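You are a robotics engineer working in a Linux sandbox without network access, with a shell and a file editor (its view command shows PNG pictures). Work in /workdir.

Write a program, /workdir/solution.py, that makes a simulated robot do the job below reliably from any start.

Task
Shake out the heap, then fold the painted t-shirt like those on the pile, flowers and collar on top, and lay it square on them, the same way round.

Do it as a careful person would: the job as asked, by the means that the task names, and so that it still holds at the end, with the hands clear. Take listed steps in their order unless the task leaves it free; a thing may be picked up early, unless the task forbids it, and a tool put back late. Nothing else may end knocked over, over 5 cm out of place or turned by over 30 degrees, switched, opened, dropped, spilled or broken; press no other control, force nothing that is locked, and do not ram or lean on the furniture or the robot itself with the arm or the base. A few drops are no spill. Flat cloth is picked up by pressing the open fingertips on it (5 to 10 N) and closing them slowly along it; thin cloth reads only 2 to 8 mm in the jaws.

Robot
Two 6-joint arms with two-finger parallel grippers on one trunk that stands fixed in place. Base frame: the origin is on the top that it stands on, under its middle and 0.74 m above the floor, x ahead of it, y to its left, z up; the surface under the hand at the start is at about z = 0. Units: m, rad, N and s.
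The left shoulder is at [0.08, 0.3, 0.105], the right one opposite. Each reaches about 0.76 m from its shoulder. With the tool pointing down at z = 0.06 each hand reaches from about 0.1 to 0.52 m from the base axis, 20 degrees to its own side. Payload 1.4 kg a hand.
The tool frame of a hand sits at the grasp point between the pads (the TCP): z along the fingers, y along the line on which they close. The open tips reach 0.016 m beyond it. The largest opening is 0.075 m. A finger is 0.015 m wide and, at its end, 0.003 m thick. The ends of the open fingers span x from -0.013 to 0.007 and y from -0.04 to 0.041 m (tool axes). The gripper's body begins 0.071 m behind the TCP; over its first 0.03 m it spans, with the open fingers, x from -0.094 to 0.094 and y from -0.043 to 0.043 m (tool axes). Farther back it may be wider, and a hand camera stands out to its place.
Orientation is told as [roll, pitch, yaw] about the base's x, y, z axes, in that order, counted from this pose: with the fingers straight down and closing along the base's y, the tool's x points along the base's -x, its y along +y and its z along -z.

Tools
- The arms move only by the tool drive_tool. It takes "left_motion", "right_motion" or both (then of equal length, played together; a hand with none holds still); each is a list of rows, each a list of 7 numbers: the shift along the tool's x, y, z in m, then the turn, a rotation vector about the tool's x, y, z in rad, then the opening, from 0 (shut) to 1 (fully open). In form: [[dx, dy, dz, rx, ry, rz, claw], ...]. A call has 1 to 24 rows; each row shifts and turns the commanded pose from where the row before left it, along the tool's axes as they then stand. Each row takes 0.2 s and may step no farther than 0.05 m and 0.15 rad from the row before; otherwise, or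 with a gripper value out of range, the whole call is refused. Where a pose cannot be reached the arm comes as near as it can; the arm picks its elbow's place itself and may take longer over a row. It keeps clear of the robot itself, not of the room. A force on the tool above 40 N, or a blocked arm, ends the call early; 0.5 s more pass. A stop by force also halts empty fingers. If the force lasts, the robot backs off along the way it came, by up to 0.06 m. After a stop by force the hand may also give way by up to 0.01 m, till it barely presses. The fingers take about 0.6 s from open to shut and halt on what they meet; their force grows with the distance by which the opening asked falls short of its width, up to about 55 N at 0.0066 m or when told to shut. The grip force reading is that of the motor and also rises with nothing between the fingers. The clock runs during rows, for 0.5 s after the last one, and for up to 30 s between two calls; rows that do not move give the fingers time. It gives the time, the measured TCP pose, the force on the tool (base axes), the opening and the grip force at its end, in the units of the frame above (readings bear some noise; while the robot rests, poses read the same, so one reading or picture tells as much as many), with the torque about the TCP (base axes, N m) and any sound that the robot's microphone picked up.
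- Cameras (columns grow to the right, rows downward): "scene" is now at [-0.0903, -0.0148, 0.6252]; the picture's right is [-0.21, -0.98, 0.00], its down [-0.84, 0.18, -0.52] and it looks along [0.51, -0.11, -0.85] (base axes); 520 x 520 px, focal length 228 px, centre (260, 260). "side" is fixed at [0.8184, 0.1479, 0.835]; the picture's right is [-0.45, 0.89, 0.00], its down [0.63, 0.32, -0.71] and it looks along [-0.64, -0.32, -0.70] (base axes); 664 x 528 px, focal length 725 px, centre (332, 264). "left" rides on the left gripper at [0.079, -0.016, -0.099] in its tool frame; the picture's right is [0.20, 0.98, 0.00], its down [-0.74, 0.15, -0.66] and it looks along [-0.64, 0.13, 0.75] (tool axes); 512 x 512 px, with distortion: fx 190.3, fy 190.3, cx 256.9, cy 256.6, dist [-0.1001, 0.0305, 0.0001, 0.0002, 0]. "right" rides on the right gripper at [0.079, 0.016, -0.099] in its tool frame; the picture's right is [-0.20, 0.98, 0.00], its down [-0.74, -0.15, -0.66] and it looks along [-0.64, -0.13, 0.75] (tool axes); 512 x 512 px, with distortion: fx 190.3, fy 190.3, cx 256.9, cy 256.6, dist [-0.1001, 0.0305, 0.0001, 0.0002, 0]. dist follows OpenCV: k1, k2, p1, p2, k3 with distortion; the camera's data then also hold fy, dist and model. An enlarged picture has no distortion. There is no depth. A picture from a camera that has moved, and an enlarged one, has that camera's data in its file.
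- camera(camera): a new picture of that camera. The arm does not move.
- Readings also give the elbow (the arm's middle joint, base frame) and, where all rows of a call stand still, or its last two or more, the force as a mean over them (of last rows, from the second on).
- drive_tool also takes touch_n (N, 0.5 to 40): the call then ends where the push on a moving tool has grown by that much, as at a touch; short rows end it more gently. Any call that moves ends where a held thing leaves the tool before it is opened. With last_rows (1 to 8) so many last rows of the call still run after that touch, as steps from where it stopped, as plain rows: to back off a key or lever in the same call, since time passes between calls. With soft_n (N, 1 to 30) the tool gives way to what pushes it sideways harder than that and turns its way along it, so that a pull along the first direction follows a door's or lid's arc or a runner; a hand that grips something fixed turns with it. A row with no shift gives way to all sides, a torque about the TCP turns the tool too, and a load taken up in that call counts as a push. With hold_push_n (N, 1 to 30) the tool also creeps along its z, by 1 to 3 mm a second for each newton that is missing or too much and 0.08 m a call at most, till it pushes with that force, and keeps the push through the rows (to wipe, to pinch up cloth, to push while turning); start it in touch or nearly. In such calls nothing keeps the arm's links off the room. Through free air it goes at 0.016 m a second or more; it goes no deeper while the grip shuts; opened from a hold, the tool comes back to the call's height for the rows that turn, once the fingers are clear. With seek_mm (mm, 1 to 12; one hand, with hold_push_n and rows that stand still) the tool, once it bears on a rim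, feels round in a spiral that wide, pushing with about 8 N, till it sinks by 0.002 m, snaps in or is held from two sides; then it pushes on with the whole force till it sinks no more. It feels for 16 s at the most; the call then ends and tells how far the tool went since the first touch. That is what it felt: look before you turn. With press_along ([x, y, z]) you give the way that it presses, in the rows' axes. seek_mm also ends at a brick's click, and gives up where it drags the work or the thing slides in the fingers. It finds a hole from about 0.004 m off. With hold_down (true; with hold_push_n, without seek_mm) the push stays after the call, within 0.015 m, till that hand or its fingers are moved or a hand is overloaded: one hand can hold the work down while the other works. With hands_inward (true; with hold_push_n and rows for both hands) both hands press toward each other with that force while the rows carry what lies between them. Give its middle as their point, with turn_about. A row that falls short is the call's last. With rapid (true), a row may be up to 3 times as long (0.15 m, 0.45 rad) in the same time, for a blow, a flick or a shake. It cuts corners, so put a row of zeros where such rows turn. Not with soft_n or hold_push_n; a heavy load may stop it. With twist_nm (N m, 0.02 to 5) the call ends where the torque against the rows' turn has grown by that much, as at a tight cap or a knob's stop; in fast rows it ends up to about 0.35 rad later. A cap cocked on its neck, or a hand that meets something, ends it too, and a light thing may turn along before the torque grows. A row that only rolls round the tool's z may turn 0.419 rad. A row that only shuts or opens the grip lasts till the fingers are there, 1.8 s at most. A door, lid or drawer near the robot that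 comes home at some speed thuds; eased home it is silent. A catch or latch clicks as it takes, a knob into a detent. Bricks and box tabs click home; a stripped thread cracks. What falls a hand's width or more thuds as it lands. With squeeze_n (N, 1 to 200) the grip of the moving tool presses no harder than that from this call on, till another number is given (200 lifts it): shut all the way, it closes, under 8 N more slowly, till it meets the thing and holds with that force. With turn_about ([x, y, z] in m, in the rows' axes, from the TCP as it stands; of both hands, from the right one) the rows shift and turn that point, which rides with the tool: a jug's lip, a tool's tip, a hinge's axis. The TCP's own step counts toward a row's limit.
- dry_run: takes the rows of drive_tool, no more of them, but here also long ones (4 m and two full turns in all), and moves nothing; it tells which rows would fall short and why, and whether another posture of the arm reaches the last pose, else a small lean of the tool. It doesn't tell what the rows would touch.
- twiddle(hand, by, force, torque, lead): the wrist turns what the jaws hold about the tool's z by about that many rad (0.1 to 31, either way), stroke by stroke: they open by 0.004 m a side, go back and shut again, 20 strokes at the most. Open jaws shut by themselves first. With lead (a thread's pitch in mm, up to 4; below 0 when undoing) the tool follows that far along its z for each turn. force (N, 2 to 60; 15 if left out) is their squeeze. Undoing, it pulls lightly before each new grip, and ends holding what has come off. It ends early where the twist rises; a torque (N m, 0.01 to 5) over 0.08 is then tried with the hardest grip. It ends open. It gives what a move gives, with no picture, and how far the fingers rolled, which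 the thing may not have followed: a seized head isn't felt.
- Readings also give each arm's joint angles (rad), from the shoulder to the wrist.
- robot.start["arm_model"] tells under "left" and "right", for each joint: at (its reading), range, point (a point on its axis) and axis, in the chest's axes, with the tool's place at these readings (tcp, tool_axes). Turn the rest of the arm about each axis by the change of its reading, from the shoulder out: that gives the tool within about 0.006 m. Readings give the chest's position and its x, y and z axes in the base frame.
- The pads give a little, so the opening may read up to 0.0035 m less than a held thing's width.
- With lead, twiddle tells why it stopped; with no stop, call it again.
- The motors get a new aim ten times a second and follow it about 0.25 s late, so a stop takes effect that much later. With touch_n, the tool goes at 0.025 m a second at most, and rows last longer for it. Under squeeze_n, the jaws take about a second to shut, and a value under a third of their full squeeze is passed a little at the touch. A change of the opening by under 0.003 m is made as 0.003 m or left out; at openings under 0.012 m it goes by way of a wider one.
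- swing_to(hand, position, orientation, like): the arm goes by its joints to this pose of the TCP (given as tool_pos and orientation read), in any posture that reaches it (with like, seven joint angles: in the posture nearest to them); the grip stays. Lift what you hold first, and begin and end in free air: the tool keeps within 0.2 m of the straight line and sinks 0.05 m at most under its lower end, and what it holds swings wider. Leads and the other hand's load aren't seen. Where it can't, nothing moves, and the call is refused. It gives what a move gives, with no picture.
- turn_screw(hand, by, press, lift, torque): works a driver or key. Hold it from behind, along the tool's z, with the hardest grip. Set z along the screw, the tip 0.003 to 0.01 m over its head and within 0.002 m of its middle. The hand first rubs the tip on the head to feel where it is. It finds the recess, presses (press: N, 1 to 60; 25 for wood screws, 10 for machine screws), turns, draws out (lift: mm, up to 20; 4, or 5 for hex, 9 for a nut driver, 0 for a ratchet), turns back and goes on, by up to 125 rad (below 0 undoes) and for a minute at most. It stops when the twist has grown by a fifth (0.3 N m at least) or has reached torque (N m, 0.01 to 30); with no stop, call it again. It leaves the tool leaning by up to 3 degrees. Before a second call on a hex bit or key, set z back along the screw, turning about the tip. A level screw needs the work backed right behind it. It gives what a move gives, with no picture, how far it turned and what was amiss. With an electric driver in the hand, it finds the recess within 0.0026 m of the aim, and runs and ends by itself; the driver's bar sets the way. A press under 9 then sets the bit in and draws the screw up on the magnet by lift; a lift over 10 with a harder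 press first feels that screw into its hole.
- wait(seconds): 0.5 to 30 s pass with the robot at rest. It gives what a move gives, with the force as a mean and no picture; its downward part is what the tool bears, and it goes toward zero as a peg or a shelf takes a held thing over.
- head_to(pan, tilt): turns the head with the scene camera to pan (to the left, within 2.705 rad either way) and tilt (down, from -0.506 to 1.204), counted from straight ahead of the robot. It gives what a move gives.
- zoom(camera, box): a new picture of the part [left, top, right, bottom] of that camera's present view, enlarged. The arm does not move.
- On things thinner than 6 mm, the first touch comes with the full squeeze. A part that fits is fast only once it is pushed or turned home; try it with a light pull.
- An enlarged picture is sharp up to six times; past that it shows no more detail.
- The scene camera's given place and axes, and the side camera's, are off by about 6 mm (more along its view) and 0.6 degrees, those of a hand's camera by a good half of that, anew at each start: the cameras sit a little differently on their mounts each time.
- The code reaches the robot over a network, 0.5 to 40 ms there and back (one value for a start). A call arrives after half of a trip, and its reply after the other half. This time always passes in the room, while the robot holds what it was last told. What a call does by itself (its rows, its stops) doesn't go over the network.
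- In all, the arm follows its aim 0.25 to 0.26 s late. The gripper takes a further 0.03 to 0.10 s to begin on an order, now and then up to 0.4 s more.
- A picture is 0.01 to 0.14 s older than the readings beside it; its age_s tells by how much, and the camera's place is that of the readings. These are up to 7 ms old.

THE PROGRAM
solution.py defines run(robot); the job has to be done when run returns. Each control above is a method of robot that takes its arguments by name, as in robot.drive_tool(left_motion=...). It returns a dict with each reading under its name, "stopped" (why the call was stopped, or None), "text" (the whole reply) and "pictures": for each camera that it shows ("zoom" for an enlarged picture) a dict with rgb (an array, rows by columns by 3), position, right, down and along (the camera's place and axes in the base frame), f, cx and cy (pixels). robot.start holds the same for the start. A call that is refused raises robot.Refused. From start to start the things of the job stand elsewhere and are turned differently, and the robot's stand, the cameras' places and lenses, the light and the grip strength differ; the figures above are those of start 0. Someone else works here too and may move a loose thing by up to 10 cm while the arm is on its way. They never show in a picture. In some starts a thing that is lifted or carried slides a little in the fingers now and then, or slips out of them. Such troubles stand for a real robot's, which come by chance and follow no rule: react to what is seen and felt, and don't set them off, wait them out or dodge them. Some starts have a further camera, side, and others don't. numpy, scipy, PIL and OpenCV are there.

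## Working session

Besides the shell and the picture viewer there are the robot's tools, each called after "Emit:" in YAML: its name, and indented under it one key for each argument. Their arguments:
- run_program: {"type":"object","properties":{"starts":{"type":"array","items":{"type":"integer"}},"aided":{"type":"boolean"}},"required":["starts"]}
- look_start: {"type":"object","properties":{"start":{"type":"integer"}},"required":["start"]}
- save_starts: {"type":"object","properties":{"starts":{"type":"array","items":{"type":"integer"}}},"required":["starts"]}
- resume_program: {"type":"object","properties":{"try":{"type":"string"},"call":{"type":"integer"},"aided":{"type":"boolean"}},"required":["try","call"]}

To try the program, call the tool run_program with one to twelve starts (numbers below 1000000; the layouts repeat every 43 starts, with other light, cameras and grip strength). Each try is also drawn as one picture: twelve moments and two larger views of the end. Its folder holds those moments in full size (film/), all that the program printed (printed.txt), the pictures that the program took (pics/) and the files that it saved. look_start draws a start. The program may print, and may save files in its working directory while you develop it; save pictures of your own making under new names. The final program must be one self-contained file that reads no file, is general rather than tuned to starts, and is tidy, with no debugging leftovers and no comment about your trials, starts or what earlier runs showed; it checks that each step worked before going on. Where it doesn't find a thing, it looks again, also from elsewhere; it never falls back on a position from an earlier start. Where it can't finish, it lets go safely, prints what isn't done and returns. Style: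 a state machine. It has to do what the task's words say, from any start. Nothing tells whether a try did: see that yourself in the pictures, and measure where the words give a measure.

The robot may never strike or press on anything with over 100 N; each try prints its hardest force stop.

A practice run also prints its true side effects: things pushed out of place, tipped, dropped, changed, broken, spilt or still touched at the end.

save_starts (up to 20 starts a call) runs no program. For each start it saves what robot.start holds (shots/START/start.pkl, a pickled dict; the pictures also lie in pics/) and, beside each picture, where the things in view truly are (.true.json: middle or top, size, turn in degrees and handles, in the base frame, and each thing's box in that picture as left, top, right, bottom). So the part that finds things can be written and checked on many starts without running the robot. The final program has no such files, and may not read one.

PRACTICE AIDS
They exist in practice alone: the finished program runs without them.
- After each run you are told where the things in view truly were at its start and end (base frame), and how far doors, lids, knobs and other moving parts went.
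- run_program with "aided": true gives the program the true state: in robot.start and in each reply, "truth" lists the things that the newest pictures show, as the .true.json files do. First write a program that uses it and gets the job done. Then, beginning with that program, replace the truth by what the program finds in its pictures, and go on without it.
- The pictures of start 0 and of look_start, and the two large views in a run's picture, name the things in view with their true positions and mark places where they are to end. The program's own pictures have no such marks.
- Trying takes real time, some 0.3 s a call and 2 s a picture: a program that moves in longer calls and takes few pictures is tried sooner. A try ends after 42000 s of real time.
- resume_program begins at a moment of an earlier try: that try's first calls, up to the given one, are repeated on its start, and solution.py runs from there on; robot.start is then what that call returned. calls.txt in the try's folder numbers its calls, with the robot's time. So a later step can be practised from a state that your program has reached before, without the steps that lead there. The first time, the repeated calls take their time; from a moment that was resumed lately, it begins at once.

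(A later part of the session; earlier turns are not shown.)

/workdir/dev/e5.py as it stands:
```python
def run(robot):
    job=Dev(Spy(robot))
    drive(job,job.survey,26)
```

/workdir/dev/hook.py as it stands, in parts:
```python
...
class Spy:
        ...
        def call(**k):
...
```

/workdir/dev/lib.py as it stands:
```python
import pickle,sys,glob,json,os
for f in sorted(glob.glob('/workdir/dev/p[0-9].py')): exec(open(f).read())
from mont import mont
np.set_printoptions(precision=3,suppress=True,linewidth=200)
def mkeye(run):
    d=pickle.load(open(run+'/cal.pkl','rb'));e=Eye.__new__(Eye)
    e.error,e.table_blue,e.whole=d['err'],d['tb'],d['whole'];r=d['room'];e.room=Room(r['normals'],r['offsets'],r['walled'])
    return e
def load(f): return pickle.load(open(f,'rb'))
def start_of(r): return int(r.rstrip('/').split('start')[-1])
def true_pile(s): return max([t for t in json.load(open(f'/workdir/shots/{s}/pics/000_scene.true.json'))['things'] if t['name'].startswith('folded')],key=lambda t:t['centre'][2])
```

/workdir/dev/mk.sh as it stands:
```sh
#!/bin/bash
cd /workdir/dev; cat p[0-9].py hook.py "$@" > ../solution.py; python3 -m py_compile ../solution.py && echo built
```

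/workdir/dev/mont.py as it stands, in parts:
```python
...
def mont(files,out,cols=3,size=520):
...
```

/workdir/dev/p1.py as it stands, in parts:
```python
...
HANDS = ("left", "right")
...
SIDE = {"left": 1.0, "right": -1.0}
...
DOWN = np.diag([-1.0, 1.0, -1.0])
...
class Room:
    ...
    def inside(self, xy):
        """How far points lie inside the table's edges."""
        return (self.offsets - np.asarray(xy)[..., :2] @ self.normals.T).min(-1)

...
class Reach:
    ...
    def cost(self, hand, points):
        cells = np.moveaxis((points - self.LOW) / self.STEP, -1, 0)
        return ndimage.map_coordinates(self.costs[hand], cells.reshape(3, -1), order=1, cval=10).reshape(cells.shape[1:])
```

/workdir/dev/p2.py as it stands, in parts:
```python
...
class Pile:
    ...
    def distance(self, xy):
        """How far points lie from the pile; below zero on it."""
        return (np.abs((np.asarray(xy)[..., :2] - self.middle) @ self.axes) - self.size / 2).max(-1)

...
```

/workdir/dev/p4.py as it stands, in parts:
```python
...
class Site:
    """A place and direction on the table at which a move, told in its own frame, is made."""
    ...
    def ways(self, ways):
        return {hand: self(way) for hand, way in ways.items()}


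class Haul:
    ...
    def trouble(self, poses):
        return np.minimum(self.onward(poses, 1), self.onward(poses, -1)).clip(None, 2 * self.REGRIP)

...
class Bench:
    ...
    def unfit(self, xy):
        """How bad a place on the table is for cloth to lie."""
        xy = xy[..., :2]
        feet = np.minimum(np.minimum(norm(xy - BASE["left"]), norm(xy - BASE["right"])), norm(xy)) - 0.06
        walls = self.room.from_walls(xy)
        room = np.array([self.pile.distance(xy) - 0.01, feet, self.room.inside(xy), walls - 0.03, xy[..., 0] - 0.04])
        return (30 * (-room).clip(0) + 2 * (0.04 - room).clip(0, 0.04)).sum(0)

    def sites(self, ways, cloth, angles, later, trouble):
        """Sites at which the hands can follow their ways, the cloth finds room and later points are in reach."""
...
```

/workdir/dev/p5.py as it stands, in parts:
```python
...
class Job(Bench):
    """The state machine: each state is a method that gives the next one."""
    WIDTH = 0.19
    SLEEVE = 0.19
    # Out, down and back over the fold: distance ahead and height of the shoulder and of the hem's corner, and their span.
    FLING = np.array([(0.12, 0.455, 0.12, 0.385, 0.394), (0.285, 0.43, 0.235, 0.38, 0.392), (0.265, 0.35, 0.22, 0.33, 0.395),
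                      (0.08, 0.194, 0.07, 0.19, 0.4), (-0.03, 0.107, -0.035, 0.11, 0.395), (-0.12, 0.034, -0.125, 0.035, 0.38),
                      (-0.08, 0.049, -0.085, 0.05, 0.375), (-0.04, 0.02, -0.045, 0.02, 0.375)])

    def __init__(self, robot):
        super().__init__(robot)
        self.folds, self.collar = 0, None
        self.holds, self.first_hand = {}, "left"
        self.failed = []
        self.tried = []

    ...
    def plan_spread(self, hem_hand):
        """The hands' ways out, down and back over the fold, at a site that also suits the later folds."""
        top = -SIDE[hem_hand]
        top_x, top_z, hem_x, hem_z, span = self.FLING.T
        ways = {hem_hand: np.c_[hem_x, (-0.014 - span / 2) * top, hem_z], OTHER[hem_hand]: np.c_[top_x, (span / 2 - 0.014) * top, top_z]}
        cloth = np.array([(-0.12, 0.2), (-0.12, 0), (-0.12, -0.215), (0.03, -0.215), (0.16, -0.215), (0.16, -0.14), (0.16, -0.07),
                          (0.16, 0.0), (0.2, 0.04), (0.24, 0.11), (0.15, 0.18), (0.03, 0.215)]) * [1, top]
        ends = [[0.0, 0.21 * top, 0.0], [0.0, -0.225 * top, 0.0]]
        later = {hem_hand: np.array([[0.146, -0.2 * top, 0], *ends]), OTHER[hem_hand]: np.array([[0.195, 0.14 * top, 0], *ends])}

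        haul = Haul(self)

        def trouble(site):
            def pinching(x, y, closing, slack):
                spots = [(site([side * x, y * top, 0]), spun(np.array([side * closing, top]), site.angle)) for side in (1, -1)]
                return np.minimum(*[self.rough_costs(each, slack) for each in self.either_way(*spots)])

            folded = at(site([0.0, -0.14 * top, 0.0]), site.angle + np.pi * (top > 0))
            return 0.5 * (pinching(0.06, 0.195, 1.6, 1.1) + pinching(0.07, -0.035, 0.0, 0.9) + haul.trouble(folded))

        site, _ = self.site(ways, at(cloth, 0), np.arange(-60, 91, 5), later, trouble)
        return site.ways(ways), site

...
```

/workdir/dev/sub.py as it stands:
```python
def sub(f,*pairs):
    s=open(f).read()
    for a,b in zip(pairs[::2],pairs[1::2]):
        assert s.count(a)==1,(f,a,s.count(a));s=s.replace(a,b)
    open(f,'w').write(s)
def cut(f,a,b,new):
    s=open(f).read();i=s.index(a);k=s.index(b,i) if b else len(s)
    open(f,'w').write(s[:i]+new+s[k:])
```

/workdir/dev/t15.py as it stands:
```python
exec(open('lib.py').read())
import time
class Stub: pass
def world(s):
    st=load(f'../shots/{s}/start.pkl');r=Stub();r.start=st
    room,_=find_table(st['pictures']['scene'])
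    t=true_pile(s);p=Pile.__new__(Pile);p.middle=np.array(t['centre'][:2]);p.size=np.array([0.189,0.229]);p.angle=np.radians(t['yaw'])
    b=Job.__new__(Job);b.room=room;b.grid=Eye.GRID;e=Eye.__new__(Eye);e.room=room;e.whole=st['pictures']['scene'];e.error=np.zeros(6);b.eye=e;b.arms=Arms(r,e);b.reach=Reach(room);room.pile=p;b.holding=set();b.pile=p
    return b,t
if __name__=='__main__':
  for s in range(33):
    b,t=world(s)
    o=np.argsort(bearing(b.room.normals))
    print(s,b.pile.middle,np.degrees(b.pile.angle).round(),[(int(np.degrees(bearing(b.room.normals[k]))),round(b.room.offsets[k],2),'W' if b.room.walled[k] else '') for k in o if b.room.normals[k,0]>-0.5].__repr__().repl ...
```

View /workdir/dev/m.png

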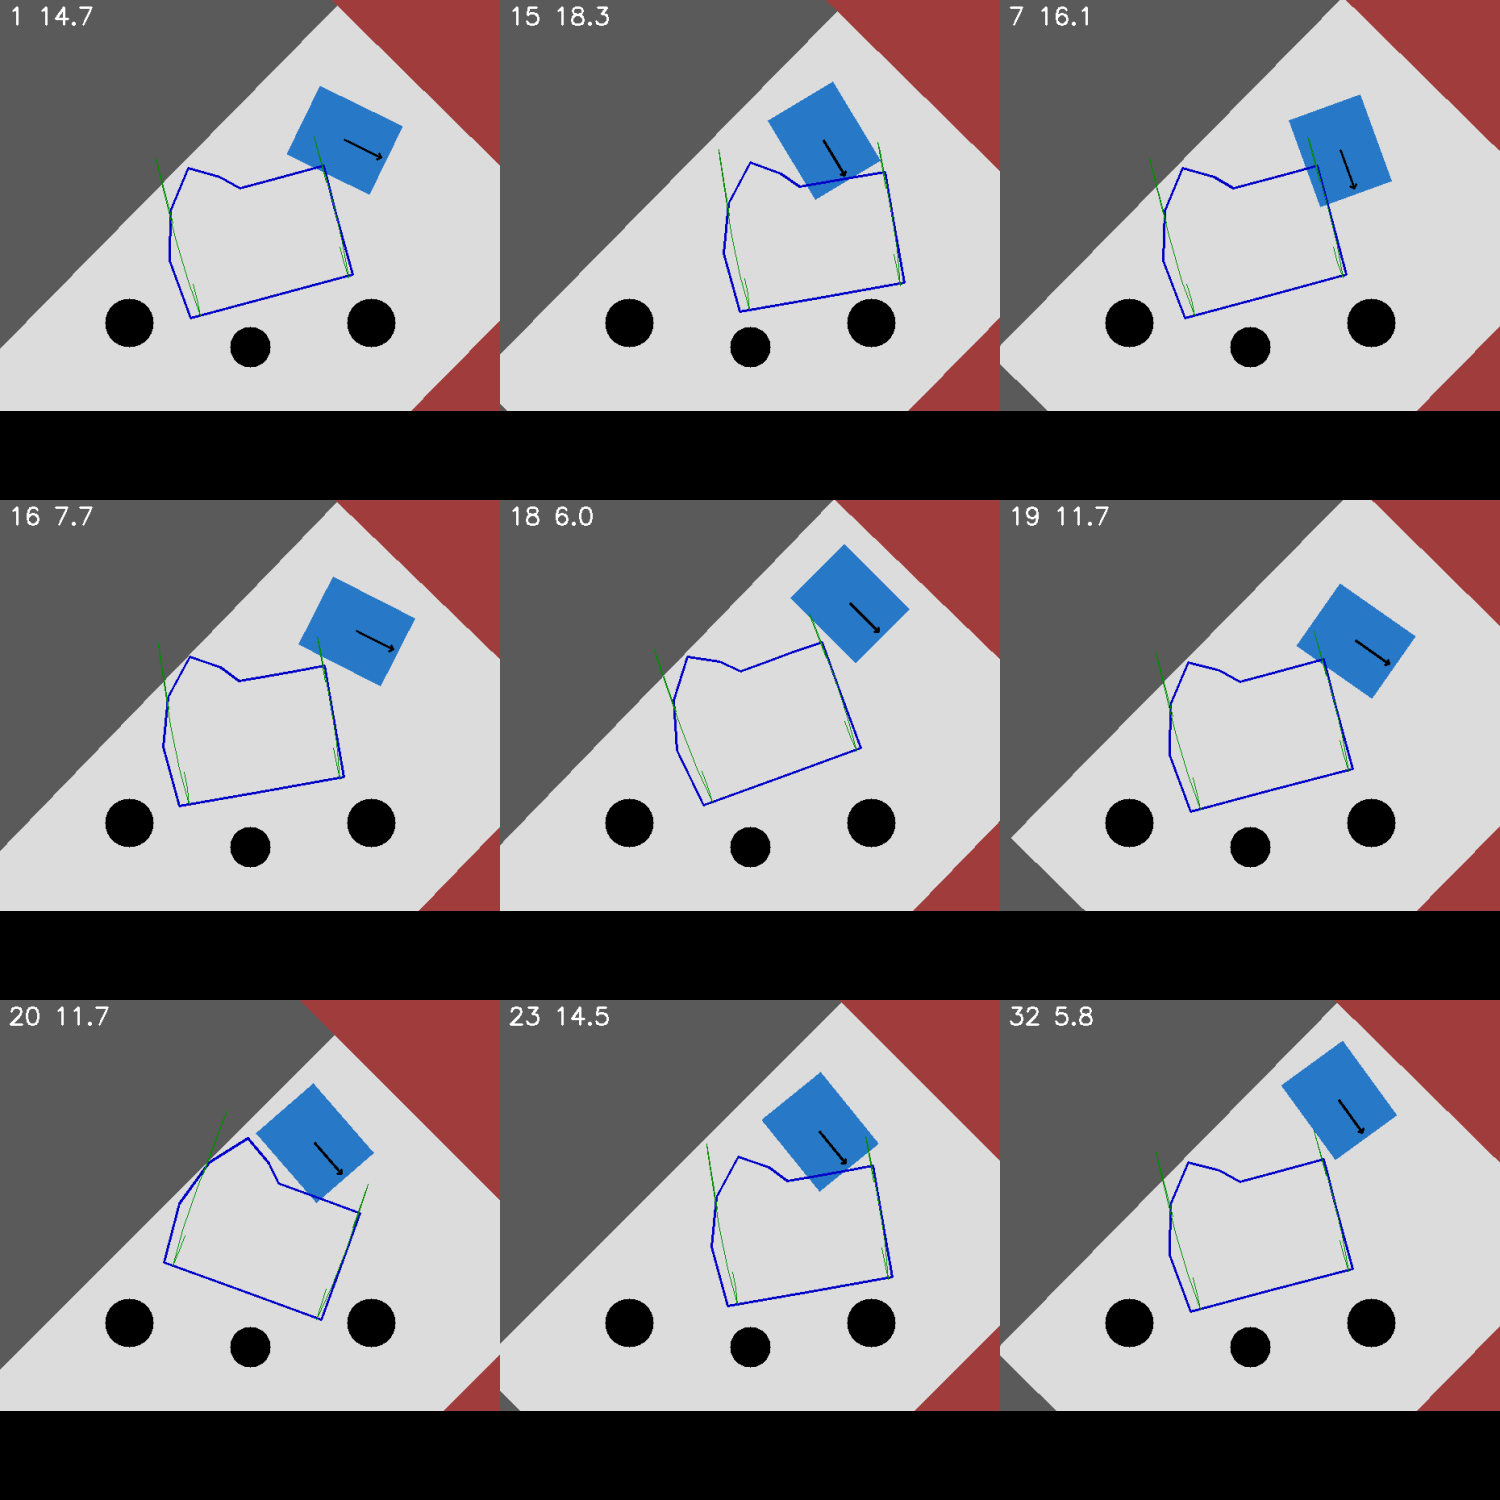

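```bash
cd /workdir/dev; cat > t44.py <<'E'
"""best spread site per angle"""
from t15 import *
import builtins
out=builtins.print
def print(*a): pass
for s in map(int,sys.argv[2:]):
  j,_=world(s);hem={'r':'right','l':'left'}[sys.argv[1]];top=-SIDE[hem]
  for h in HANDS: j.arms.sent[h]=(np.array([0.35,0.33*SIDE[h],0.16]),DOWN)
  got=[]
  j.site=lambda *a:(got.append(a),(Site(np.zeros(2),0.),0))[1]
  j.plan_spread(hem);ways,cloth,angles,later,trouble=got[0]
  out('==',s)
  for a in range(-70,41,10):
    S,c=next(j.sites(ways,cloth,np.radians([a]),later,trouble));w=S.ways(ways)
    sp=S(np.vstack([*later.values()]))
    out(a,S.origin,round(c,1),'cloth',j.unfit(S(cloth)).sum().round(1),'trouble',trouble(Site(S.origin[None],np.array([S.angle]))).round(1),'ways',*[j.reach.cost(h,w[h]).round(1) for h in HANDS],'later',*[j.reach.cost(h,S(later[h])).round(1) for h in HANDS],'pile',j.pile.distance(sp).min().round(3),'edge',j.room.inside(sp).min().round(3),flush=True)
E
(python3 t44.py r 1 7 > a.txt & python3 t44.py r 15 23 > b.txt; wait); cat a.txt b.txt
```

```text
== 1
-70 [ 0.33  -0.015] 58.5 cloth 4.0 trouble [11.] ways [ 0.  10.   2.9  0.   0.   0.   0.   0. ] [10.  10.  10.   9.6  0.   0.3  0.1  0. ] later [0.7 0.  0. ] [0.  0.3 0. ] pile -0.033 edge 0.03
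-60 [0.285 0.03 ] 43.9 cloth 1.9 trouble [11.1] ways [0.  1.6 0.  0.  0.  0.  0.  0. ] [10.  10.  10.   9.2  0.1  3.2  2.4  1.8] later [0.3 0.  0. ] [0.  0.4 1.2] pile 0.03 edge 0.016
-50 [ 0.3   -0.015] 37.0 cloth 1.3 trouble [9.4] ways [0.  3.9 0.  0.  0.  0.  0.  0. ] [10.   9.7  9.9 10.   0.3  3.   0.2  0. ] later [0.4 0.  0.5] [0.  0.3 0.3] pile 0.038 edge 0.031
-40 [0.255 0.03 ] 31.5 cloth 0.6 trouble [9.6] ways [0. 0. 0. 0. 0. 0. 0. 0.] [10.   8.9 10.   9.9  0.2  5.8  2.6  0.8] later [0.  0.  0.2] [0.  0.3 0.1] pile 0.098 edge 0.031
-30 [ 0.3   -0.015] 26.1 cloth 0.2 trouble [6.2] ways [0.  0.4 0.  0.  0.  0.  0.  0. ] [9.1 0.2 0.3 6.4 2.6 0.3 0.  0. ] later [0.1 0.  0. ] [0.  0.3 0. ] pile 0.061 edge 0.037
-20 [0.285 0.   ] 18.9 cloth 0.1 trouble [6.1] ways [0. 0. 0. 0. 0. 0. 0. 0.] [5.9 0.  0.  3.4 1.9 0.2 0.  0. ] later [0. 0. 0.] [0.  0.3 0. ] pile 0.047 edge 0.032
-10 [0.27 0.  ] 15.3 cloth 0.2 trouble [6.1] ways [0. 0. 0. 0. 0. 0. 0. 0.] [3.  0.  0.  1.4 1.5 1.4 0.1 0. ] later [0.  0.  0.1] [0.  0.2 0. ] pile 0.031 edge 0.025
0 [0.24  0.015] 11.9 cloth 0.1 trouble [5.1] ways [0.  0.  0.  0.  0.  1.8 0.1 0. ] [1.3 0.  0.  0.6 0.7 2.1 0.1 0. ] later [0.  0.  0.1] [0.  0.1 0. ] pile 0.041 edge 0.025
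10 [0.24 0.  ] 12.1 cloth 0.5 trouble [5.6] ways [0.  0.  0.  0.  0.  0.4 0.  0. ] [0.  0.  0.  0.  0.  1.6 0.  0. ] later [0.  0.  0.2] [0. 0. 0.] pile 0.018 edge 0.032
20 [ 0.225 -0.03 ] 15.5 cloth 0.8 trouble [5.3] ways [0.  0.  0.  0.  0.  1.7 0.1 0. ] [0.  0.  0.  0.  0.  1.6 0.  0. ] later [0.  0.  0.4] [0.  0.1 0. ] pile 0.008 edge 0.067
30 [ 0.225 -0.03 ] 18.2 cloth 1.5 trouble [5.2] ways [1.5 0.  0.  0.  0.  2.9 0.8 0.1] [0. 0. 0. 0. 0. 0. 0. 0.] later [0.  0.  0.4] [0.  0.4 0. ] pile 0.006 edge 0.078
40 [0.27  0.015] 21.6 cloth 0.5 trouble [9.1] ways [2.8 0.  0.  0.  0.  1.4 0.1 0. ] [0. 0. 0. 0. 0. 0. 0. 0.] later [0.  0.3 0.3] [0.  0.8 0. ] pile 0.028 edge 0.033
== 7
-70 [0.285 0.03 ] 53.4 cloth 1.7 trouble [13.3] ways [0.  2.6 0.  0.  0.  0.  0.  0. ] [10.  10.  10.   7.3  0.4  1.2  1.3  2.4] later [0.3 0.  1.4] [0.1 0.3 3.5] pile 0.017 edge 0.034
-60 [0.285 0.03 ] 37.9 cloth 1.3 trouble [8.7] ways [0.  1.6 0.  0.  0.  0.  0.  0. ] [10.  10.  10.   9.2  0.1  3.2  2.4  1.8] later [0.3 0.  0. ] [0.  0.4 1.2] pile 0.045 edge 0.021
-50 [0.27  0.015] 35.4 cloth 1.2 trouble [11.2] ways [0.  1.1 0.  0.  0.  0.  0.  0. ] [10.  10.  10.  10.   0.2  5.8  2.6  1.2] later [0.2 0.  0.3] [0.  0.3 0.5] pile 0.068 edge 0.036
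-40 [0.255 0.03 ] 29.1 cloth 0.6 trouble [7.2] ways [0. 0. 0. 0. 0. 0. 0. 0.] [10.   8.8  9.9  9.8  0.2  5.8  2.6  0.8] later [0.  0.  0.2] [0.  0.3 0.1] pile 0.117 edge 0.036
-30 [0.3 0. ] 28.0 cloth 0.9 trouble [8.6] ways [0.  0.1 0.  0.  0.  0.  0.  0. ] [8.7 0.2 0.3 5.6 1.4 0.4 0.  0. ] later [0.1 0.  0. ] [0.  0.4 0. ] pile 0.044 edge 0.031
-20 [ 0.315 -0.045] 22.1 cloth 3.3 trouble [4.9] ways [0.  0.3 0.  0.  0.  0.  0.  0. ] [3.4 0.  0.  1.4 2.  1.4 0.1 0. ] later [0.2 0.  0.3] [0.  0.1 0. ] pile 0.003 edge 0.048
-10 [ 0.24  -0.015] 19.9 cloth 0.9 trouble [2.9] ways [0. 0. 0. 0. 0. 0. 0. 0.] [6.2 0.  0.  4.5 5.4 4.8 2.  0.3] later [0.  0.  0.1] [0.  0.1 0. ] pile 0.02 edge 0.062
0 [0.24  0.015] 21.0 cloth 1.7 trouble [3.8] ways [0.  0.  0.  0.  0.  1.8 0.1 0. ] [1.3 0.  0.  0.6 0.7 2.1 0.1 0. ] later [0.  0.  0.1] [0.  0.1 0. ] pile -0.024 edge 0.03
10 [0.255 0.   ] 17.8 cloth 1.9 trouble [3.9] ways [0.  0.  0.  0.  0.  0.2 0.  0. ] [0.  0.  0.  0.  0.  0.3 0.  0. ] later [0.  0.  0.3] [0. 0. 0.] pile -0.028 edge 0.026
20 [0.24 0.  ] 18.5 cloth 1.0 trouble [9.9] ways [0.  0.  0.  0.  0.  0.9 0.  0. ] [0. 0. 0. 0. 0. 0. 0. 0.] later [0.  0.  0.2] [0. 0. 0.] pile -0.0 edge 0.041
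30 [ 0.21 -0.03] 19.4 cloth 1.7 trouble [4.] ways [2.7 0.  0.  0.  0.  3.1 1.4 0.4] [0.  0.  0.  0.  0.  0.1 0.  0. ] later [0.  0.4 0.3] [0.  0.9 0. ] pile 0.01 edge 0.094
40 [0.3  0.06] 28.3 cloth 2.5 trouble [10.4] ways [1.1 0.  0.  0.  0.  0.2 0.  0. ] [0. 0. 0. 0. 0. 0. 0. 0.] later [0.  0.3 0.2] [0.3 0.  0. ] pile 0.024 edge -0.016
== 15
-70 [0.225 0.165] 61.7 cloth 5.5 trouble [4.5] ways [0. 0. 0. 0. 0. 0. 0. 0.] [ 4.9 10.  10.   0.3  1.2  0.9  1.3  1.8] later [0.  0.  2.9] [2.5 0.7 3.3] pile 0.133 edge -0.035
-60 [0.285 0.015] 48.0 cloth 3.6 trouble [8.4] ways [0.  1.6 0.  0.  0.  0.  0.  0. ] [10.  10.  10.  10.   0.1  4.   2.4  1.6] later [0.3 0.  0. ] [0.  0.3 1.2] pile -0.005 edge 0.017
-50 [0.255 0.015] 39.6 cloth 2.6 trouble [10.9] ways [0.  0.5 0.  0.  0.  0.  0.  0. ] [10.  10.  10.  10.   0.7  6.6  4.   2.7] later [0.1 0.  0.6] [0.  0.3 1.4] pile 0.037 edge 0.032
-40 [0.255 0.015] 31.8 cloth 0.7 trouble [7.] ways [0. 0. 0. 0. 0. 0. 0. 0.] [10.   9.  10.  10.   0.7  5.9  2.7  0.7] later [0.  0.  0.9] [0.  0.3 0.7] pile 0.069 edge 0.031
-30 [0.255 0.015] 29.7 cloth 0.2 trouble [7.4] ways [0. 0. 0. 0. 0. 0. 0. 0.] [10.   3.5  3.9  9.7  2.4  4.8  0.8  0. ] later [0.  0.  0.5] [0.  0.3 0.2] pile 0.105 edge 0.037
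-20 [ 0.315 -0.045] 16.4 cloth 3.3 trouble [4.7] ways [0.  0.3 0.  0.  0.  0.  0.  0. ] [3.4 0.  0.  1.4 2.  1.4 0.1 0. ] later [0.2 0.  0.3] [0.  0.1 0. ] pile 0.047 edge 0.033
-10 [ 0.27 -0.03] 14.5 cloth 1.2 trouble [3.5] ways [0. 0. 0. 0. 0. 0. 0. 0.] [3.6 0.  0.  1.6 3.2 4.7 1.1 0. ] later [0.  0.  0.3] [0. 0. 0.] pile 0.035 edge 0.036
0 [ 0.27 -0.12] 15.7 cloth 2.6 trouble [3.2] ways [0. 0. 0. 0. 0. 0. 0. 0.] [0.4 0.1 0.  0.3 0.7 7.1 0.8 0. ] later [0.  0.  0.9] [0. 0. 0.] pile 0.038 edge 0.09
10 [ 0.24 -0.15] 14.8 cloth 1.5 trouble [2.5] ways [0.  0.  0.  0.  0.  1.1 0.  0. ] [0.3 0.  0.  0.2 0.  2.  0.  0. ] later [0.  0.  2.8] [0. 0. 0.] pile 0.037 edge 0.129
20 [ 0.24  -0.105] 21.3 cloth 3.6 trouble [2.8] ways [0.  0.  0.  0.  0.  2.9 0.2 0. ] [0. 0. 0. 0. 0. 0. 0. 0.] later [0.  0.  0.7] [0. 0. 0.] pile -0.027 edge 0.1
30 [ 0.24 -0.03] 20.6 cloth 2.0 trouble [4.4] ways [0.7 0.  0.  0.  0.  2.3 0.3 0. ] [0. 0. 0. 0. 0. 0. 0. 0.] later [0.  0.  0.4] [0.  0.1 0. ] pile -0.026 edge 0.058
40 [0.3  0.06] 38.4 cloth 3.4 trouble [10.4] ways [1.1 0.  0.  0.  0.  0.2 0.  0. ] [0. 0. 0. 0. 0. 0. 0. 0.] later [0.  0.3 0.2] [0.3 0.  0. ] pile 0.001 edge -0.031
== 23
-70 [0.225 0.165] 56.9 cloth 4.6 trouble [4.7] ways [0. 0. 0. 0. 0. 0. 0. 0.] [ 4.9 10.  10.   0.3  1.2  0.9  1.3  1.8] later [0.  0.  2.9] [2.5 0.7 3.3] pile 0.133 edge -0.021
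-60 [0.285 0.03 ] 44.5 cloth 2.3 trouble [8.6] ways [0.  1.6 0.  0.  0.  0.  0.  0. ] [10.  10.  10.   9.2  0.1  3.2  2.4  1.8] later [0.3 0.  0. ] [0.  0.4 1.2] pile 0.005 edge 0.019
-50 [0.27 0.03] 38.0 cloth 2.1 trouble [11.2] ways [0.  0.2 0.  0.  0.  0.  0.  0. ] [10.  10.  10.   9.7  0.1  5.7  2.8  1.3] later [0.1 0.  0. ] [0.  0.4 0.7] pile 0.037 edge 0.024
-40 [0.255 0.03 ] 29.2 cloth 0.7 trouble [7.2] ways [0. 0. 0. 0. 0. 0. 0. 0.] [10.   8.9 10.   9.8  0.2  5.8  2.6  0.8] later [0.  0.  0.2] [0.  0.3 0.1] pile 0.074 edge 0.034
-30 [ 0.315 -0.015] 28.2 cloth 1.7 trouble [8.6] ways [0.  1.1 0.  0.  0.  0.  0.  0. ] [7.3 0.  0.  4.8 1.6 0.1 0.  0. ] later [0.2 0.  0. ] [0.  0.4 0. ] pile 0.034 edge 0.03
-20 [ 0.33  -0.045] 15.3 cloth 3.4 trouble [4.9] ways [0.  1.3 0.  0.  0.  0.  0.  0. ] [2.1 0.  0.  0.6 0.9 0.3 0.  0. ] later [0.3 0.  0.3] [0.  0.2 0. ] pile 0.038 edge 0.034
-10 [ 0.315 -0.06 ] 11.8 cloth 2.6 trouble [4.8] ways [0. 0. 0. 0. 0. 0. 0. 0.] [0.3 0.  0.  0.2 0.2 2.5 0.  0. ] later [0.1 0.  0.5] [0.  0.1 0. ] pile 0.04 edge 0.038
0 [ 0.3   -0.105] 11.5 cloth 3.0 trouble [3.1] ways [0. 0. 0. 0. 0. 0. 0. 0.] [0.  0.  0.  0.  0.  2.4 0.  0. ] later [0. 0. 1.] [0. 0. 0.] pile 0.037 edge 0.07
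10 [ 0.255 -0.12 ] 10.1 cloth 1.4 trouble [3.] ways [0.  0.  0.  0.  0.  0.4 0.  0. ] [0.1 0.  0.  0.  0.1 2.3 0.  0. ] later [0. 0. 1.] [0. 0. 0.] pile 0.038 edge 0.11
20 [ 0.24  -0.135] 15.8 cloth 1.4 trouble [2.3] ways [0.  0.  0.  0.  0.  2.8 0.2 0. ] [0. 0. 0. 0. 0. 0. 0. 0.] later [0.  0.  2.3] [0. 0. 0.] pile 0.017 edge 0.135
30 [ 0.24 -0.03] 19.5 cloth 1.7 trouble [4.6] ways [0.7 0.  0.  0.  0.  2.3 0.3 0. ] [0. 0. 0. 0. 0. 0. 0. 0.] later [0.  0.  0.4] [0.  0.1 0. ] pile -0.019 edge 0.072
40 [0.3  0.06] 33.4 cloth 2.5 trouble [10.4] ways [1.1 0.  0.  0.  0.  0.2 0.  0. ] [0. 0. 0. 0. 0. 0. 0. 0.] later [0.  0.3 0.2] [0.3 0.  0. ] pile 0.009 edge -0.016
```

```bash
cd /workdir/dev; python3 - <<'E'
from sub import *
sub('p5.py','(-0.03, 0.107, -0.035, 0.11, 0.395), (-0.12, 0.034, -0.125, 0.035, 0.38),','(-0.03, 0.107, -0.035, 0.11, 0.395), (-0.105, 0.044, -0.11, 0.045, 0.38),',
'(-0.08, 0.049, -0.085, 0.05, 0.375)','(-0.075, 0.049, -0.08, 0.05, 0.375)',
'np.array([[0.146, -0.2 * top, 0], *ends])','np.array([[0.14, -0.175 * top, 0], *ends])',
'[(-0.12, 0.2), (-0.12, 0), (-0.12, -0.215)','[(-0.1, 0.2), (-0.1, 0), (-0.1, -0.215)')
E
python3 t43.py 1 15 7 16 17 19 20 23 6
```

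```text
1 cloth 0.5 trouble [5.586] ways [array([0. , 0. , 0. , 0. , 0. , 0.1, 0. , 0. ]), array([0. , 0. , 0. , 0. , 0. , 0.2, 0. , 0. ])] later [array([0. , 0. , 0.2]), array([0., 0., 0.])] [0.018 0.243 0.223]
15 cloth 1.5 trouble [2.457] ways [array([0. , 0. , 0. , 0. , 0. , 0.3, 0. , 0. ]), array([0.3, 0. , 0. , 0.2, 0. , 0.6, 0. , 0. ])] later [array([0. , 0. , 2.8]), array([0., 0., 0.])] [0.037 0.185 0.152]
7 cloth 1.3 trouble [5.055] ways [array([0. , 0. , 0. , 0. , 0. , 0.2, 0. , 0. ]), array([0. , 0. , 0. , 0. , 0. , 0.1, 0. , 0. ])] later [array([0. , 0. , 0.3]), array([0., 0., 0.])] [-0.012  0.359  0.341]
16 cloth 0.1 trouble [4.857] ways [array([0., 0., 0., 0., 0., 0., 0., 0.]), array([0. , 0. , 0. , 0. , 0. , 0.3, 0. , 0. ])] later [array([0. , 0. , 0.3]), array([0., 0., 0.])] [0.031 0.261 0.228]
17 cloth 0.4 trouble [4.552] ways [array([0. , 0. , 0. , 0. , 0. , 0.1, 0. , 0. ]), array([0. , 0. , 0. , 0. , 0. , 0.5, 0. , 0. ])] later [array([0. , 0. , 0.5]), array([0., 0., 0.])] [0.021 0.35  0.31 ]
19 cloth 0.4 trouble [5.022] ways [array([0. , 0. , 0. , 0. , 0. , 0.1, 0. , 0. ]), array([0. , 0. , 0. , 0. , 0. , 0.2, 0. , 0. ])] later [array([0. , 0. , 0.3]), array([0., 0., 0.])] [0.022 0.312 0.263]
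20 cloth 0.5 trouble [5.114] ways [array([0., 0., 0., 0., 0., 0., 0., 0.]), array([0. , 0. , 0. , 0. , 0.6, 0.7, 0.8, 0.2])] later [array([0. , 0. , 0.1]), array([0. , 0.1, 0.3])] [0.084 0.142 0.082]
23 cloth 1.8 trouble [2.972] ways [array([0., 0., 0., 0., 0., 0., 0., 0.]), array([0.1, 0. , 0. , 0.1, 0.1, 1.4, 0. , 0. ])] later [array([0. , 0. , 0.9]), array([0., 0., 0.])] [0.048 0.178 0.134]
6 cloth 0.6 trouble [3.332] ways [array([0. , 0. , 0. , 0. , 0. , 1. , 0.1, 0. ]), array([1.2, 0. , 0. , 0. , 0.7, 0.2, 0. , 0. ])] later [array([0. , 0. , 0.6]), array([0., 0., 0.])] [0.126 0.105 0.042]
```

View /workdir/dev/m.png

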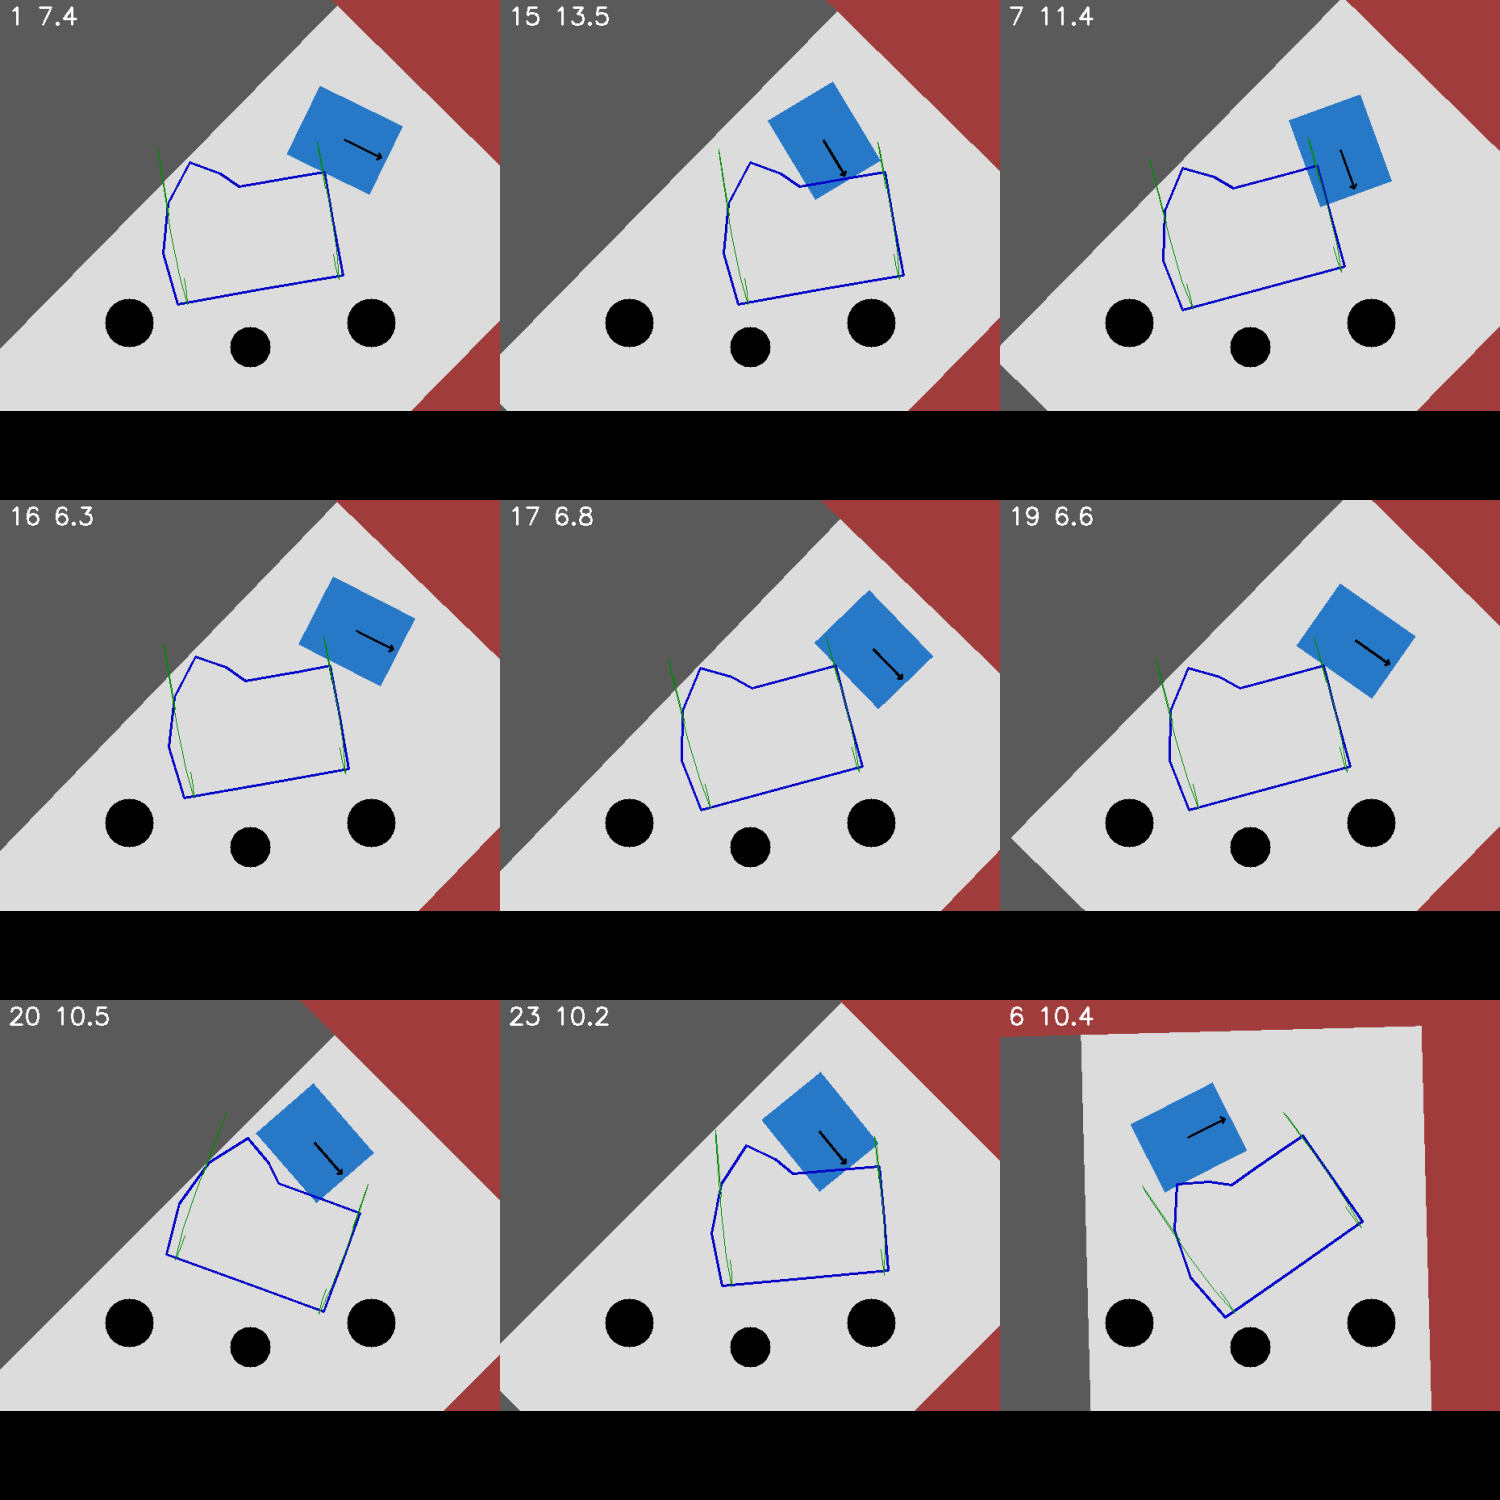

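```bash
cd /workdir/dev; ./mk.sh e3.py e5.py
```

```text
built
```

Emit:
run_program:
  starts: [1,4,5,8,13,17]
  aided: true

```text
start 1: the program ran to its end; ended at 373 s after 214 calls; force stops 0; side effects: painted tee is still touched; picture: runs/060_start1/film.png
truly, at the start (base frame, m): painted t-shirt middle [0.253, -0.017, 0.028], its own corners (two of the hem, then the upper outer ends) [[0.199, 0.02, 0.002], [0.199, -0.072, 0.002], [0.219, -0.107, 0.001], [0.238, 0.075, 0.001]], the middle of its top edge [0.341, -0.069, 0.002], 20% lying open; folded blue t-shirt middle [0.513, -0.234, 0.031], turned 154.0 degrees; folded blue t-shirt middle [0.516, -0.242, 0.01], turned 151.0 degrees
truly, at the end (base frame, m): painted t-shirt middle [0.272, 0.194, 0.047], its own corners (two of the hem, then the upper outer ends) [[0.248, 0.262, 0.002], [0.213, 0.351, 0.207], [0.335, 0.201, 0.006], [0.203, 0.0, 0.006]], the middle of its top edge [0.281, 0.095, 0.014], 33% lying open; folded blue t-shirt middle [0.513, -0.234, 0.031], turned 154.0 degrees; folded blue t-shirt middle [0.516, -0.242, 0.01], turned 151.0 degrees

start 4: the program ran to its end; ended at 251 s after 169 calls; force stops 0; side effects: none; picture: runs/060_start4/film.png
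truly, at the start (base frame, m): painted t-shirt middle [0.218, 0.122, 0.027], its own corners (two of the hem, then the upper outer ends) [[0.226, 0.129, 0.001], [0.169, 0.117, 0.001], [0.13, 0.109, 0.002], [0.308, 0.14, 0.001]], the middle of its top edge [0.12, 0.166, 0.003], 24% lying open; folded blue t-shirt middle [0.537, 0.2, 0.031], turned -168.0 degrees; folded blue t-shirt middle [0.544, 0.196, 0.01], turned -170.0 degrees
truly, at the end (base frame, m): painted t-shirt middle [0.339, -0.02, 0.005], its own corners (two of the hem, then the upper outer ends) [[0.398, -0.305, 0.009], [0.426, 0.001, 0.015], [0.13, 0.137, 0.007], [0.575, -0.015, 0.006]], the middle of its top edge [0.368, 0.151, 0.002], 69% lying open; folded blue t-shirt middle [0.537, 0.2, 0.031], turned -168.0 degrees; folded blue t-shirt middle [0.544, 0.196, 0.01], turned -170.0 degrees

start 5: the program ran to its end; ended at 397 s after 219 calls; force stops 0; side effects: painted tee is still touched; picture: runs/060_start5/film.png
truly, at the start (base frame, m): painted t-shirt middle [0.209, 0.102, 0.027], its own corners (two of the hem, then the upper outer ends) [[0.217, 0.096, 0.001], [0.196, 0.15, 0.001], [0.183, 0.188, 0.002], [0.24, 0.016, 0.001]], the middle of its top edge [0.237, 0.206, 0.003], 24% lying open; folded blue t-shirt middle [0.59, 0.162, 0.031], turned -172.0 degrees; folded blue t-shirt middle [0.597, 0.157, 0.01], turned -174.0 degrees
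truly, at the end (base frame, m): painted t-shirt middle [0.364, 0.201, 0.053], its own corners (two of the hem, then the upper outer ends) [[0.381, 0.107, 0.024], [0.265, 0.1, 0.002], [0.27, 0.029, 0.029], [0.43, 0.339, 0.203]], the middle of its top edge [0.361, 0.189, 0.048], 26% lying open; folded blue t-shirt middle [0.59, 0.162, 0.031], turned -172.0 degrees; folded blue t-shirt middle [0.597, 0.157, 0.01], turned -174.0 degrees

start 8: the program ran to its end; ended at 365 s after 213 calls; force stops 0; side effects: none; picture: runs/060_start8/film.png
truly, at the start (base frame, m): painted t-shirt middle [0.215, 0.107, 0.027], its own corners (two of the hem, then the upper outer ends) [[0.225, 0.104, 0.001], [0.183, 0.145, 0.001], [0.155, 0.174, 0.002], [0.279, 0.041, 0.001]], the middle of its top edge [0.197, 0.213, 0.003], 24% lying open; folded blue t-shirt middle [0.56, 0.184, 0.031], turned -155.0 degrees; folded blue t-shirt middle [0.568, 0.182, 0.01], turned -158.0 degrees
truly, at the end (base frame, m): painted t-shirt middle [0.279, -0.052, 0.012], its own corners (two of the hem, then the upper outer ends) [[0.161, 0.141, 0.004], [0.178, 0.127, 0.024], [0.463, -0.034, 0.004], [0.335, -0.089, 0.001]], the middle of its top edge [0.354, -0.241, 0.017], 43% lying open; folded blue t-shirt middle [0.56, 0.184, 0.031], turned -155.0 degrees; folded blue t-shirt middle [0.568, 0.182, 0.01], turned -158.0 degrees

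start 13: the program ran to its end; ended at 254 s after 142 calls; force stops 0; side effects: none; picture: runs/060_start13/film.png
truly, at the start (base frame, m): painted t-shirt middle [0.14, 0.08, 0.028], its own corners (two of the hem, then the upper outer ends) [[0.201, 0.058, 0.002], [0.179, 0.147, 0.002], [0.15, 0.176, 0.001], [0.178, -0.005, 0.001]], the middle of its top edge [0.042, 0.108, 0.002], 20% lying open; folded blue t-shirt middle [0.378, 0.366, 0.031], turned -151.0 degrees; folded blue t-shirt middle [0.386, 0.364, 0.01], turned -153.0 degrees
truly, at the end (base frame, m): painted t-shirt middle [0.369, 0.349, 0.055], its own corners (two of the hem, then the upper outer ends) [[0.413, 0.315, 0.051], [0.378, 0.3, 0.053], [0.364, 0.275, 0.058], [0.385, 0.361, 0.049]], the middle of its top edge [0.435, 0.256, 0.021], 29% lying open; folded blue t-shirt middle [0.378, 0.366, 0.031], turned -151.0 degrees; folded blue t-shirt middle [0.386, 0.365, 0.01], turned -153.0 degrees

start 17: the program ran to its end; ended at 301 s after 185 calls; force stops 0; side effects: none; picture: runs/060_start17/film.png
truly, at the start (base frame, m): painted t-shirt middle [0.187, -0.034, 0.028], its own corners (two of the hem, then the upper outer ends) [[0.171, -0.098, 0.002], [0.257, -0.067, 0.002], [0.283, -0.036, 0.001], [0.106, -0.08, 0.001]], the middle of its top edge [0.206, 0.066, 0.002], 20% lying open; folded blue t-shirt middle [0.49, -0.306, 0.031], turned 134.0 degrees; folded blue t-shirt middle [0.49, -0.314, 0.01], turned 131.0 degrees
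truly, at the end (base frame, m): painted t-shirt middle [0.272, -0.182, 0.015], its own corners (two of the hem, then the upper outer ends) [[0.319, -0.236, 0.009], [0.283, -0.25, 0.007], [0.249, -0.246, 0.013], [0.365, -0.159, 0.018]], the middle of its top edge [0.31, -0.292, 0.002], 27% lying open; folded blue t-shirt middle [0.487, -0.304, 0.031], turned 132.0 degrees; folded blue t-shirt middle [0.491, -0.315, 0.01], turned 131.0 degrees
```

```bash
cd /workdir/dev; for s in 1 4 5 8 13 17; do echo "== $s"; grep -E '^(STATE|SETBACK|LOOK judge|BOX|OWN|Trace|SPAN)' ../runs/060_start$s/log.txt | sed -E 's/ call.*//; s/^STATE //; s/LOOK judge ([0-9.]*) area ([0-9.]*).*/[\1 \2]/; s/^SPAN ([0-9.]*).*/sp\1/' | grep -v '^judge' | tr '\n' ' '; echo; done; cat > sm.sh <<'E'
#!/bin/bash
# one line per run
for d in "$@"; do echo "== $(basename $d)"; grep -E '^(STATE|SETBACK|LOOK judge|BOX|OWN|Trace|SPAN|KEEP.*judge|NOT|CHECK)' $d/log.txt | sed -E 's/ call.*//; s/^STATE //; s/LOOK judge ([0-9.]*) area ([0-9.]*).*/[\1]/; s/^SPAN ([0-9.]*).*/sp\1/; s/^KEEP k0*([0-9]*)_judge ([0-9]*)/k\1@\2/' | grep -v '^judge' | tr '\n' ' '; echo; done
E
chmod +x sm.sh; cat > jm.sh <<'E'
#!/bin/bash
# montage of a run's judge/inspect pictures
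cd /workdir/dev; fs=(); for r in "$@"; do for f in ../runs/$r/k*_{judge,inspect}.jpg; do [ -f $f ] && fs+=($f); done; done; python3 -c "
import sys;from mont import mont;import cv2
ims=[]
for f in sorted(sys.argv[1:],key=lambda f:(sys.argv[1:].index(next(g for g in sys.argv[1:] if g.split('/')[2]==f.split('/')[2])),f)):
    im=cv2.imread(f);cv2.putText(im,f.split('/')[-1][1:4],(3,16),0,0.55,(0,0,255),2);ims.append(im)
mont(ims,'m.png',${C:-5},${S:-330})" "${fs[@]}"
E
chmod +x jm.sh; cat mont.py; ./jm.sh 060_start1 060_start4
```

```text
== 1
survey [ 0.032] shake_out lay_across sp0.458 [5.8 0.084] spread rehang shake_out lay_across sp0.485 [4.6 0.076] spread rehang shake_out lay_across sp0.5 [5.2 0.077] spread sp0.367 [2.0 0.104] spread sp0.42 [1.2 0.135] spread sp0.391 [1.4 0.135] spread sp0.414 [1.6 0.115] fold_side [6.4 0.07] BOX [ 0.261 -0.001] 209.0 [0.163 0.427 0.963] shake_out 
== 4
survey [ 0.038] shake_out lay_across sp0.42 [12.6 0.065] shake_out lay_across sp0.5 [2.6 0.092] spread rehang shake_out lay_across sp0.499 [2.8 0.103] spread rehang lay_across sp0.5 [3.7 0.094] spread rehang SETBACK a hand holds no cloth recover [3.2 0.095] spread rehang lay_across sp0.5 [1.8 0.103] spread 
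== 5
survey [ 0.036] shake_out lay_across sp0.42 [6.3 0.079] spread sp0.4 [ 0.045] shake_out lay_across SETBACK the arms have no clear way recover [ 0.048] shake_out lay_across sp0.489 [1.5 0.1] spread sp0.4 [3.6 0.119] spread sp0.377 [1.1 0.112] fold_side [6.0 0.072] BOX [0.261 0.025] 210.0 [0.169 0.425 0.966] fold_half [ 0.035] BOX [0.169 0.166] 13.0 [0.213 0.186 0.846] shake_out lay_across sp0.377 [10.6 0.066] shake_out 
== 8
survey [ 0.037] shake_out lay_across sp0.464 [3.6 0.09] spread sp0.381 [2.3 0.11] fold_side [7.1 0.073] BOX [ 0.316 -0.016] 39.0 [0.175 0.431 0.921] fold_half [ 0.04] BOX [ 0.438 -0.143] 207.0 [0.215 0.207 0.855] shake_out lay_across sp0.277 [11.8 0.065] shake_out lay_across SETBACK the arms have no clear way recover [ 0.045] shake_out lay_across sp0.491 [2.9 0.089] spread sp0.389 [8.1 0.087] shake_out lay_across sp0.45 [10.8 0.062] 
== 13
survey [ 0.029] shake_out lay_across sp0.42 [4.2 0.1] spread sp0.399 [1.9 0.14] spread sp0.4 [2.7 0.111] fold_side [6.0 0.073] BOX [0.24  0.005] 345.0 [0.171 0.422 0.968] fold_half [ 0.035] BOX [ 0.203 -0.142] 166.0 [0.177 0.21  0.884] stack inspect OWN corners [[89, -92, 46], [122, 117, 25], [-60, 142, 37], [-74, -93, 62]] neck [3, 124, 21] hem,cuffs [[-6, 62, 51], [32, 58, 53], [56, 73, 58], [-4, 8, 49]] top 0.088 est [-5, -6, 0] 
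== 17
survey [ 0.03] shake_out lay_across sp0.425 [3.3 0.077] spread rehang shake_out lay_across sp0.482 [8.0 0.068] shake_out lay_across sp0.5 [3.1 0.097] spread sp0.387 [1.7 0.135] spread sp0.41 [1.7 0.117] fold_side [5.9 0.076] BOX [ 0.25  -0.044] 14.0 [0.178 0.427 0.963] fold_half [ 0.04] BOX [ 0.284 -0.193] 193.0 [0.189 0.224 0.905] stack SETBACK the arms have no clear way recover [ 0.04] BOX [ 0.284 -0.193] 193.0 [0.189 0.224 0.905] stack SETBACK the arms have no clear way recover 
import sys,cv2,numpy as np,os
def mont(files,out,cols=3,size=520):
    ims=[]
    for f in files:
        im=cv2.imread(f) if isinstance(f,str) else f
        k=size/max(im.shape[:2]);im=cv2.resize(im,None,fx=k,fy=k,interpolation=cv2.INTER_AREA if k<1 else cv2.INTER_CUBIC)
        c=np.zeros((size,size,3),'u1');c[:im.shape[0],:im.shape[1]]=im[:size,:size]
        if isinstance(f,str): cv2.putText(c,os.path.basename(f)[:-4],(4,16),0,0.55,(0,0,255),2)
        ims.append(c)
    while len(ims)%cols: ims.append(ims[0]*0)
    cv2.imwrite(out,np.vstack([np.hstack(ims[i:i+cols]) for i in range(0,len(ims),cols)]))
if __name__=='__main__':
    mont(sys.argv[3:],'/workdir/dev/m.png',int(sys.argv[1]),int(sys.argv[2]))
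```

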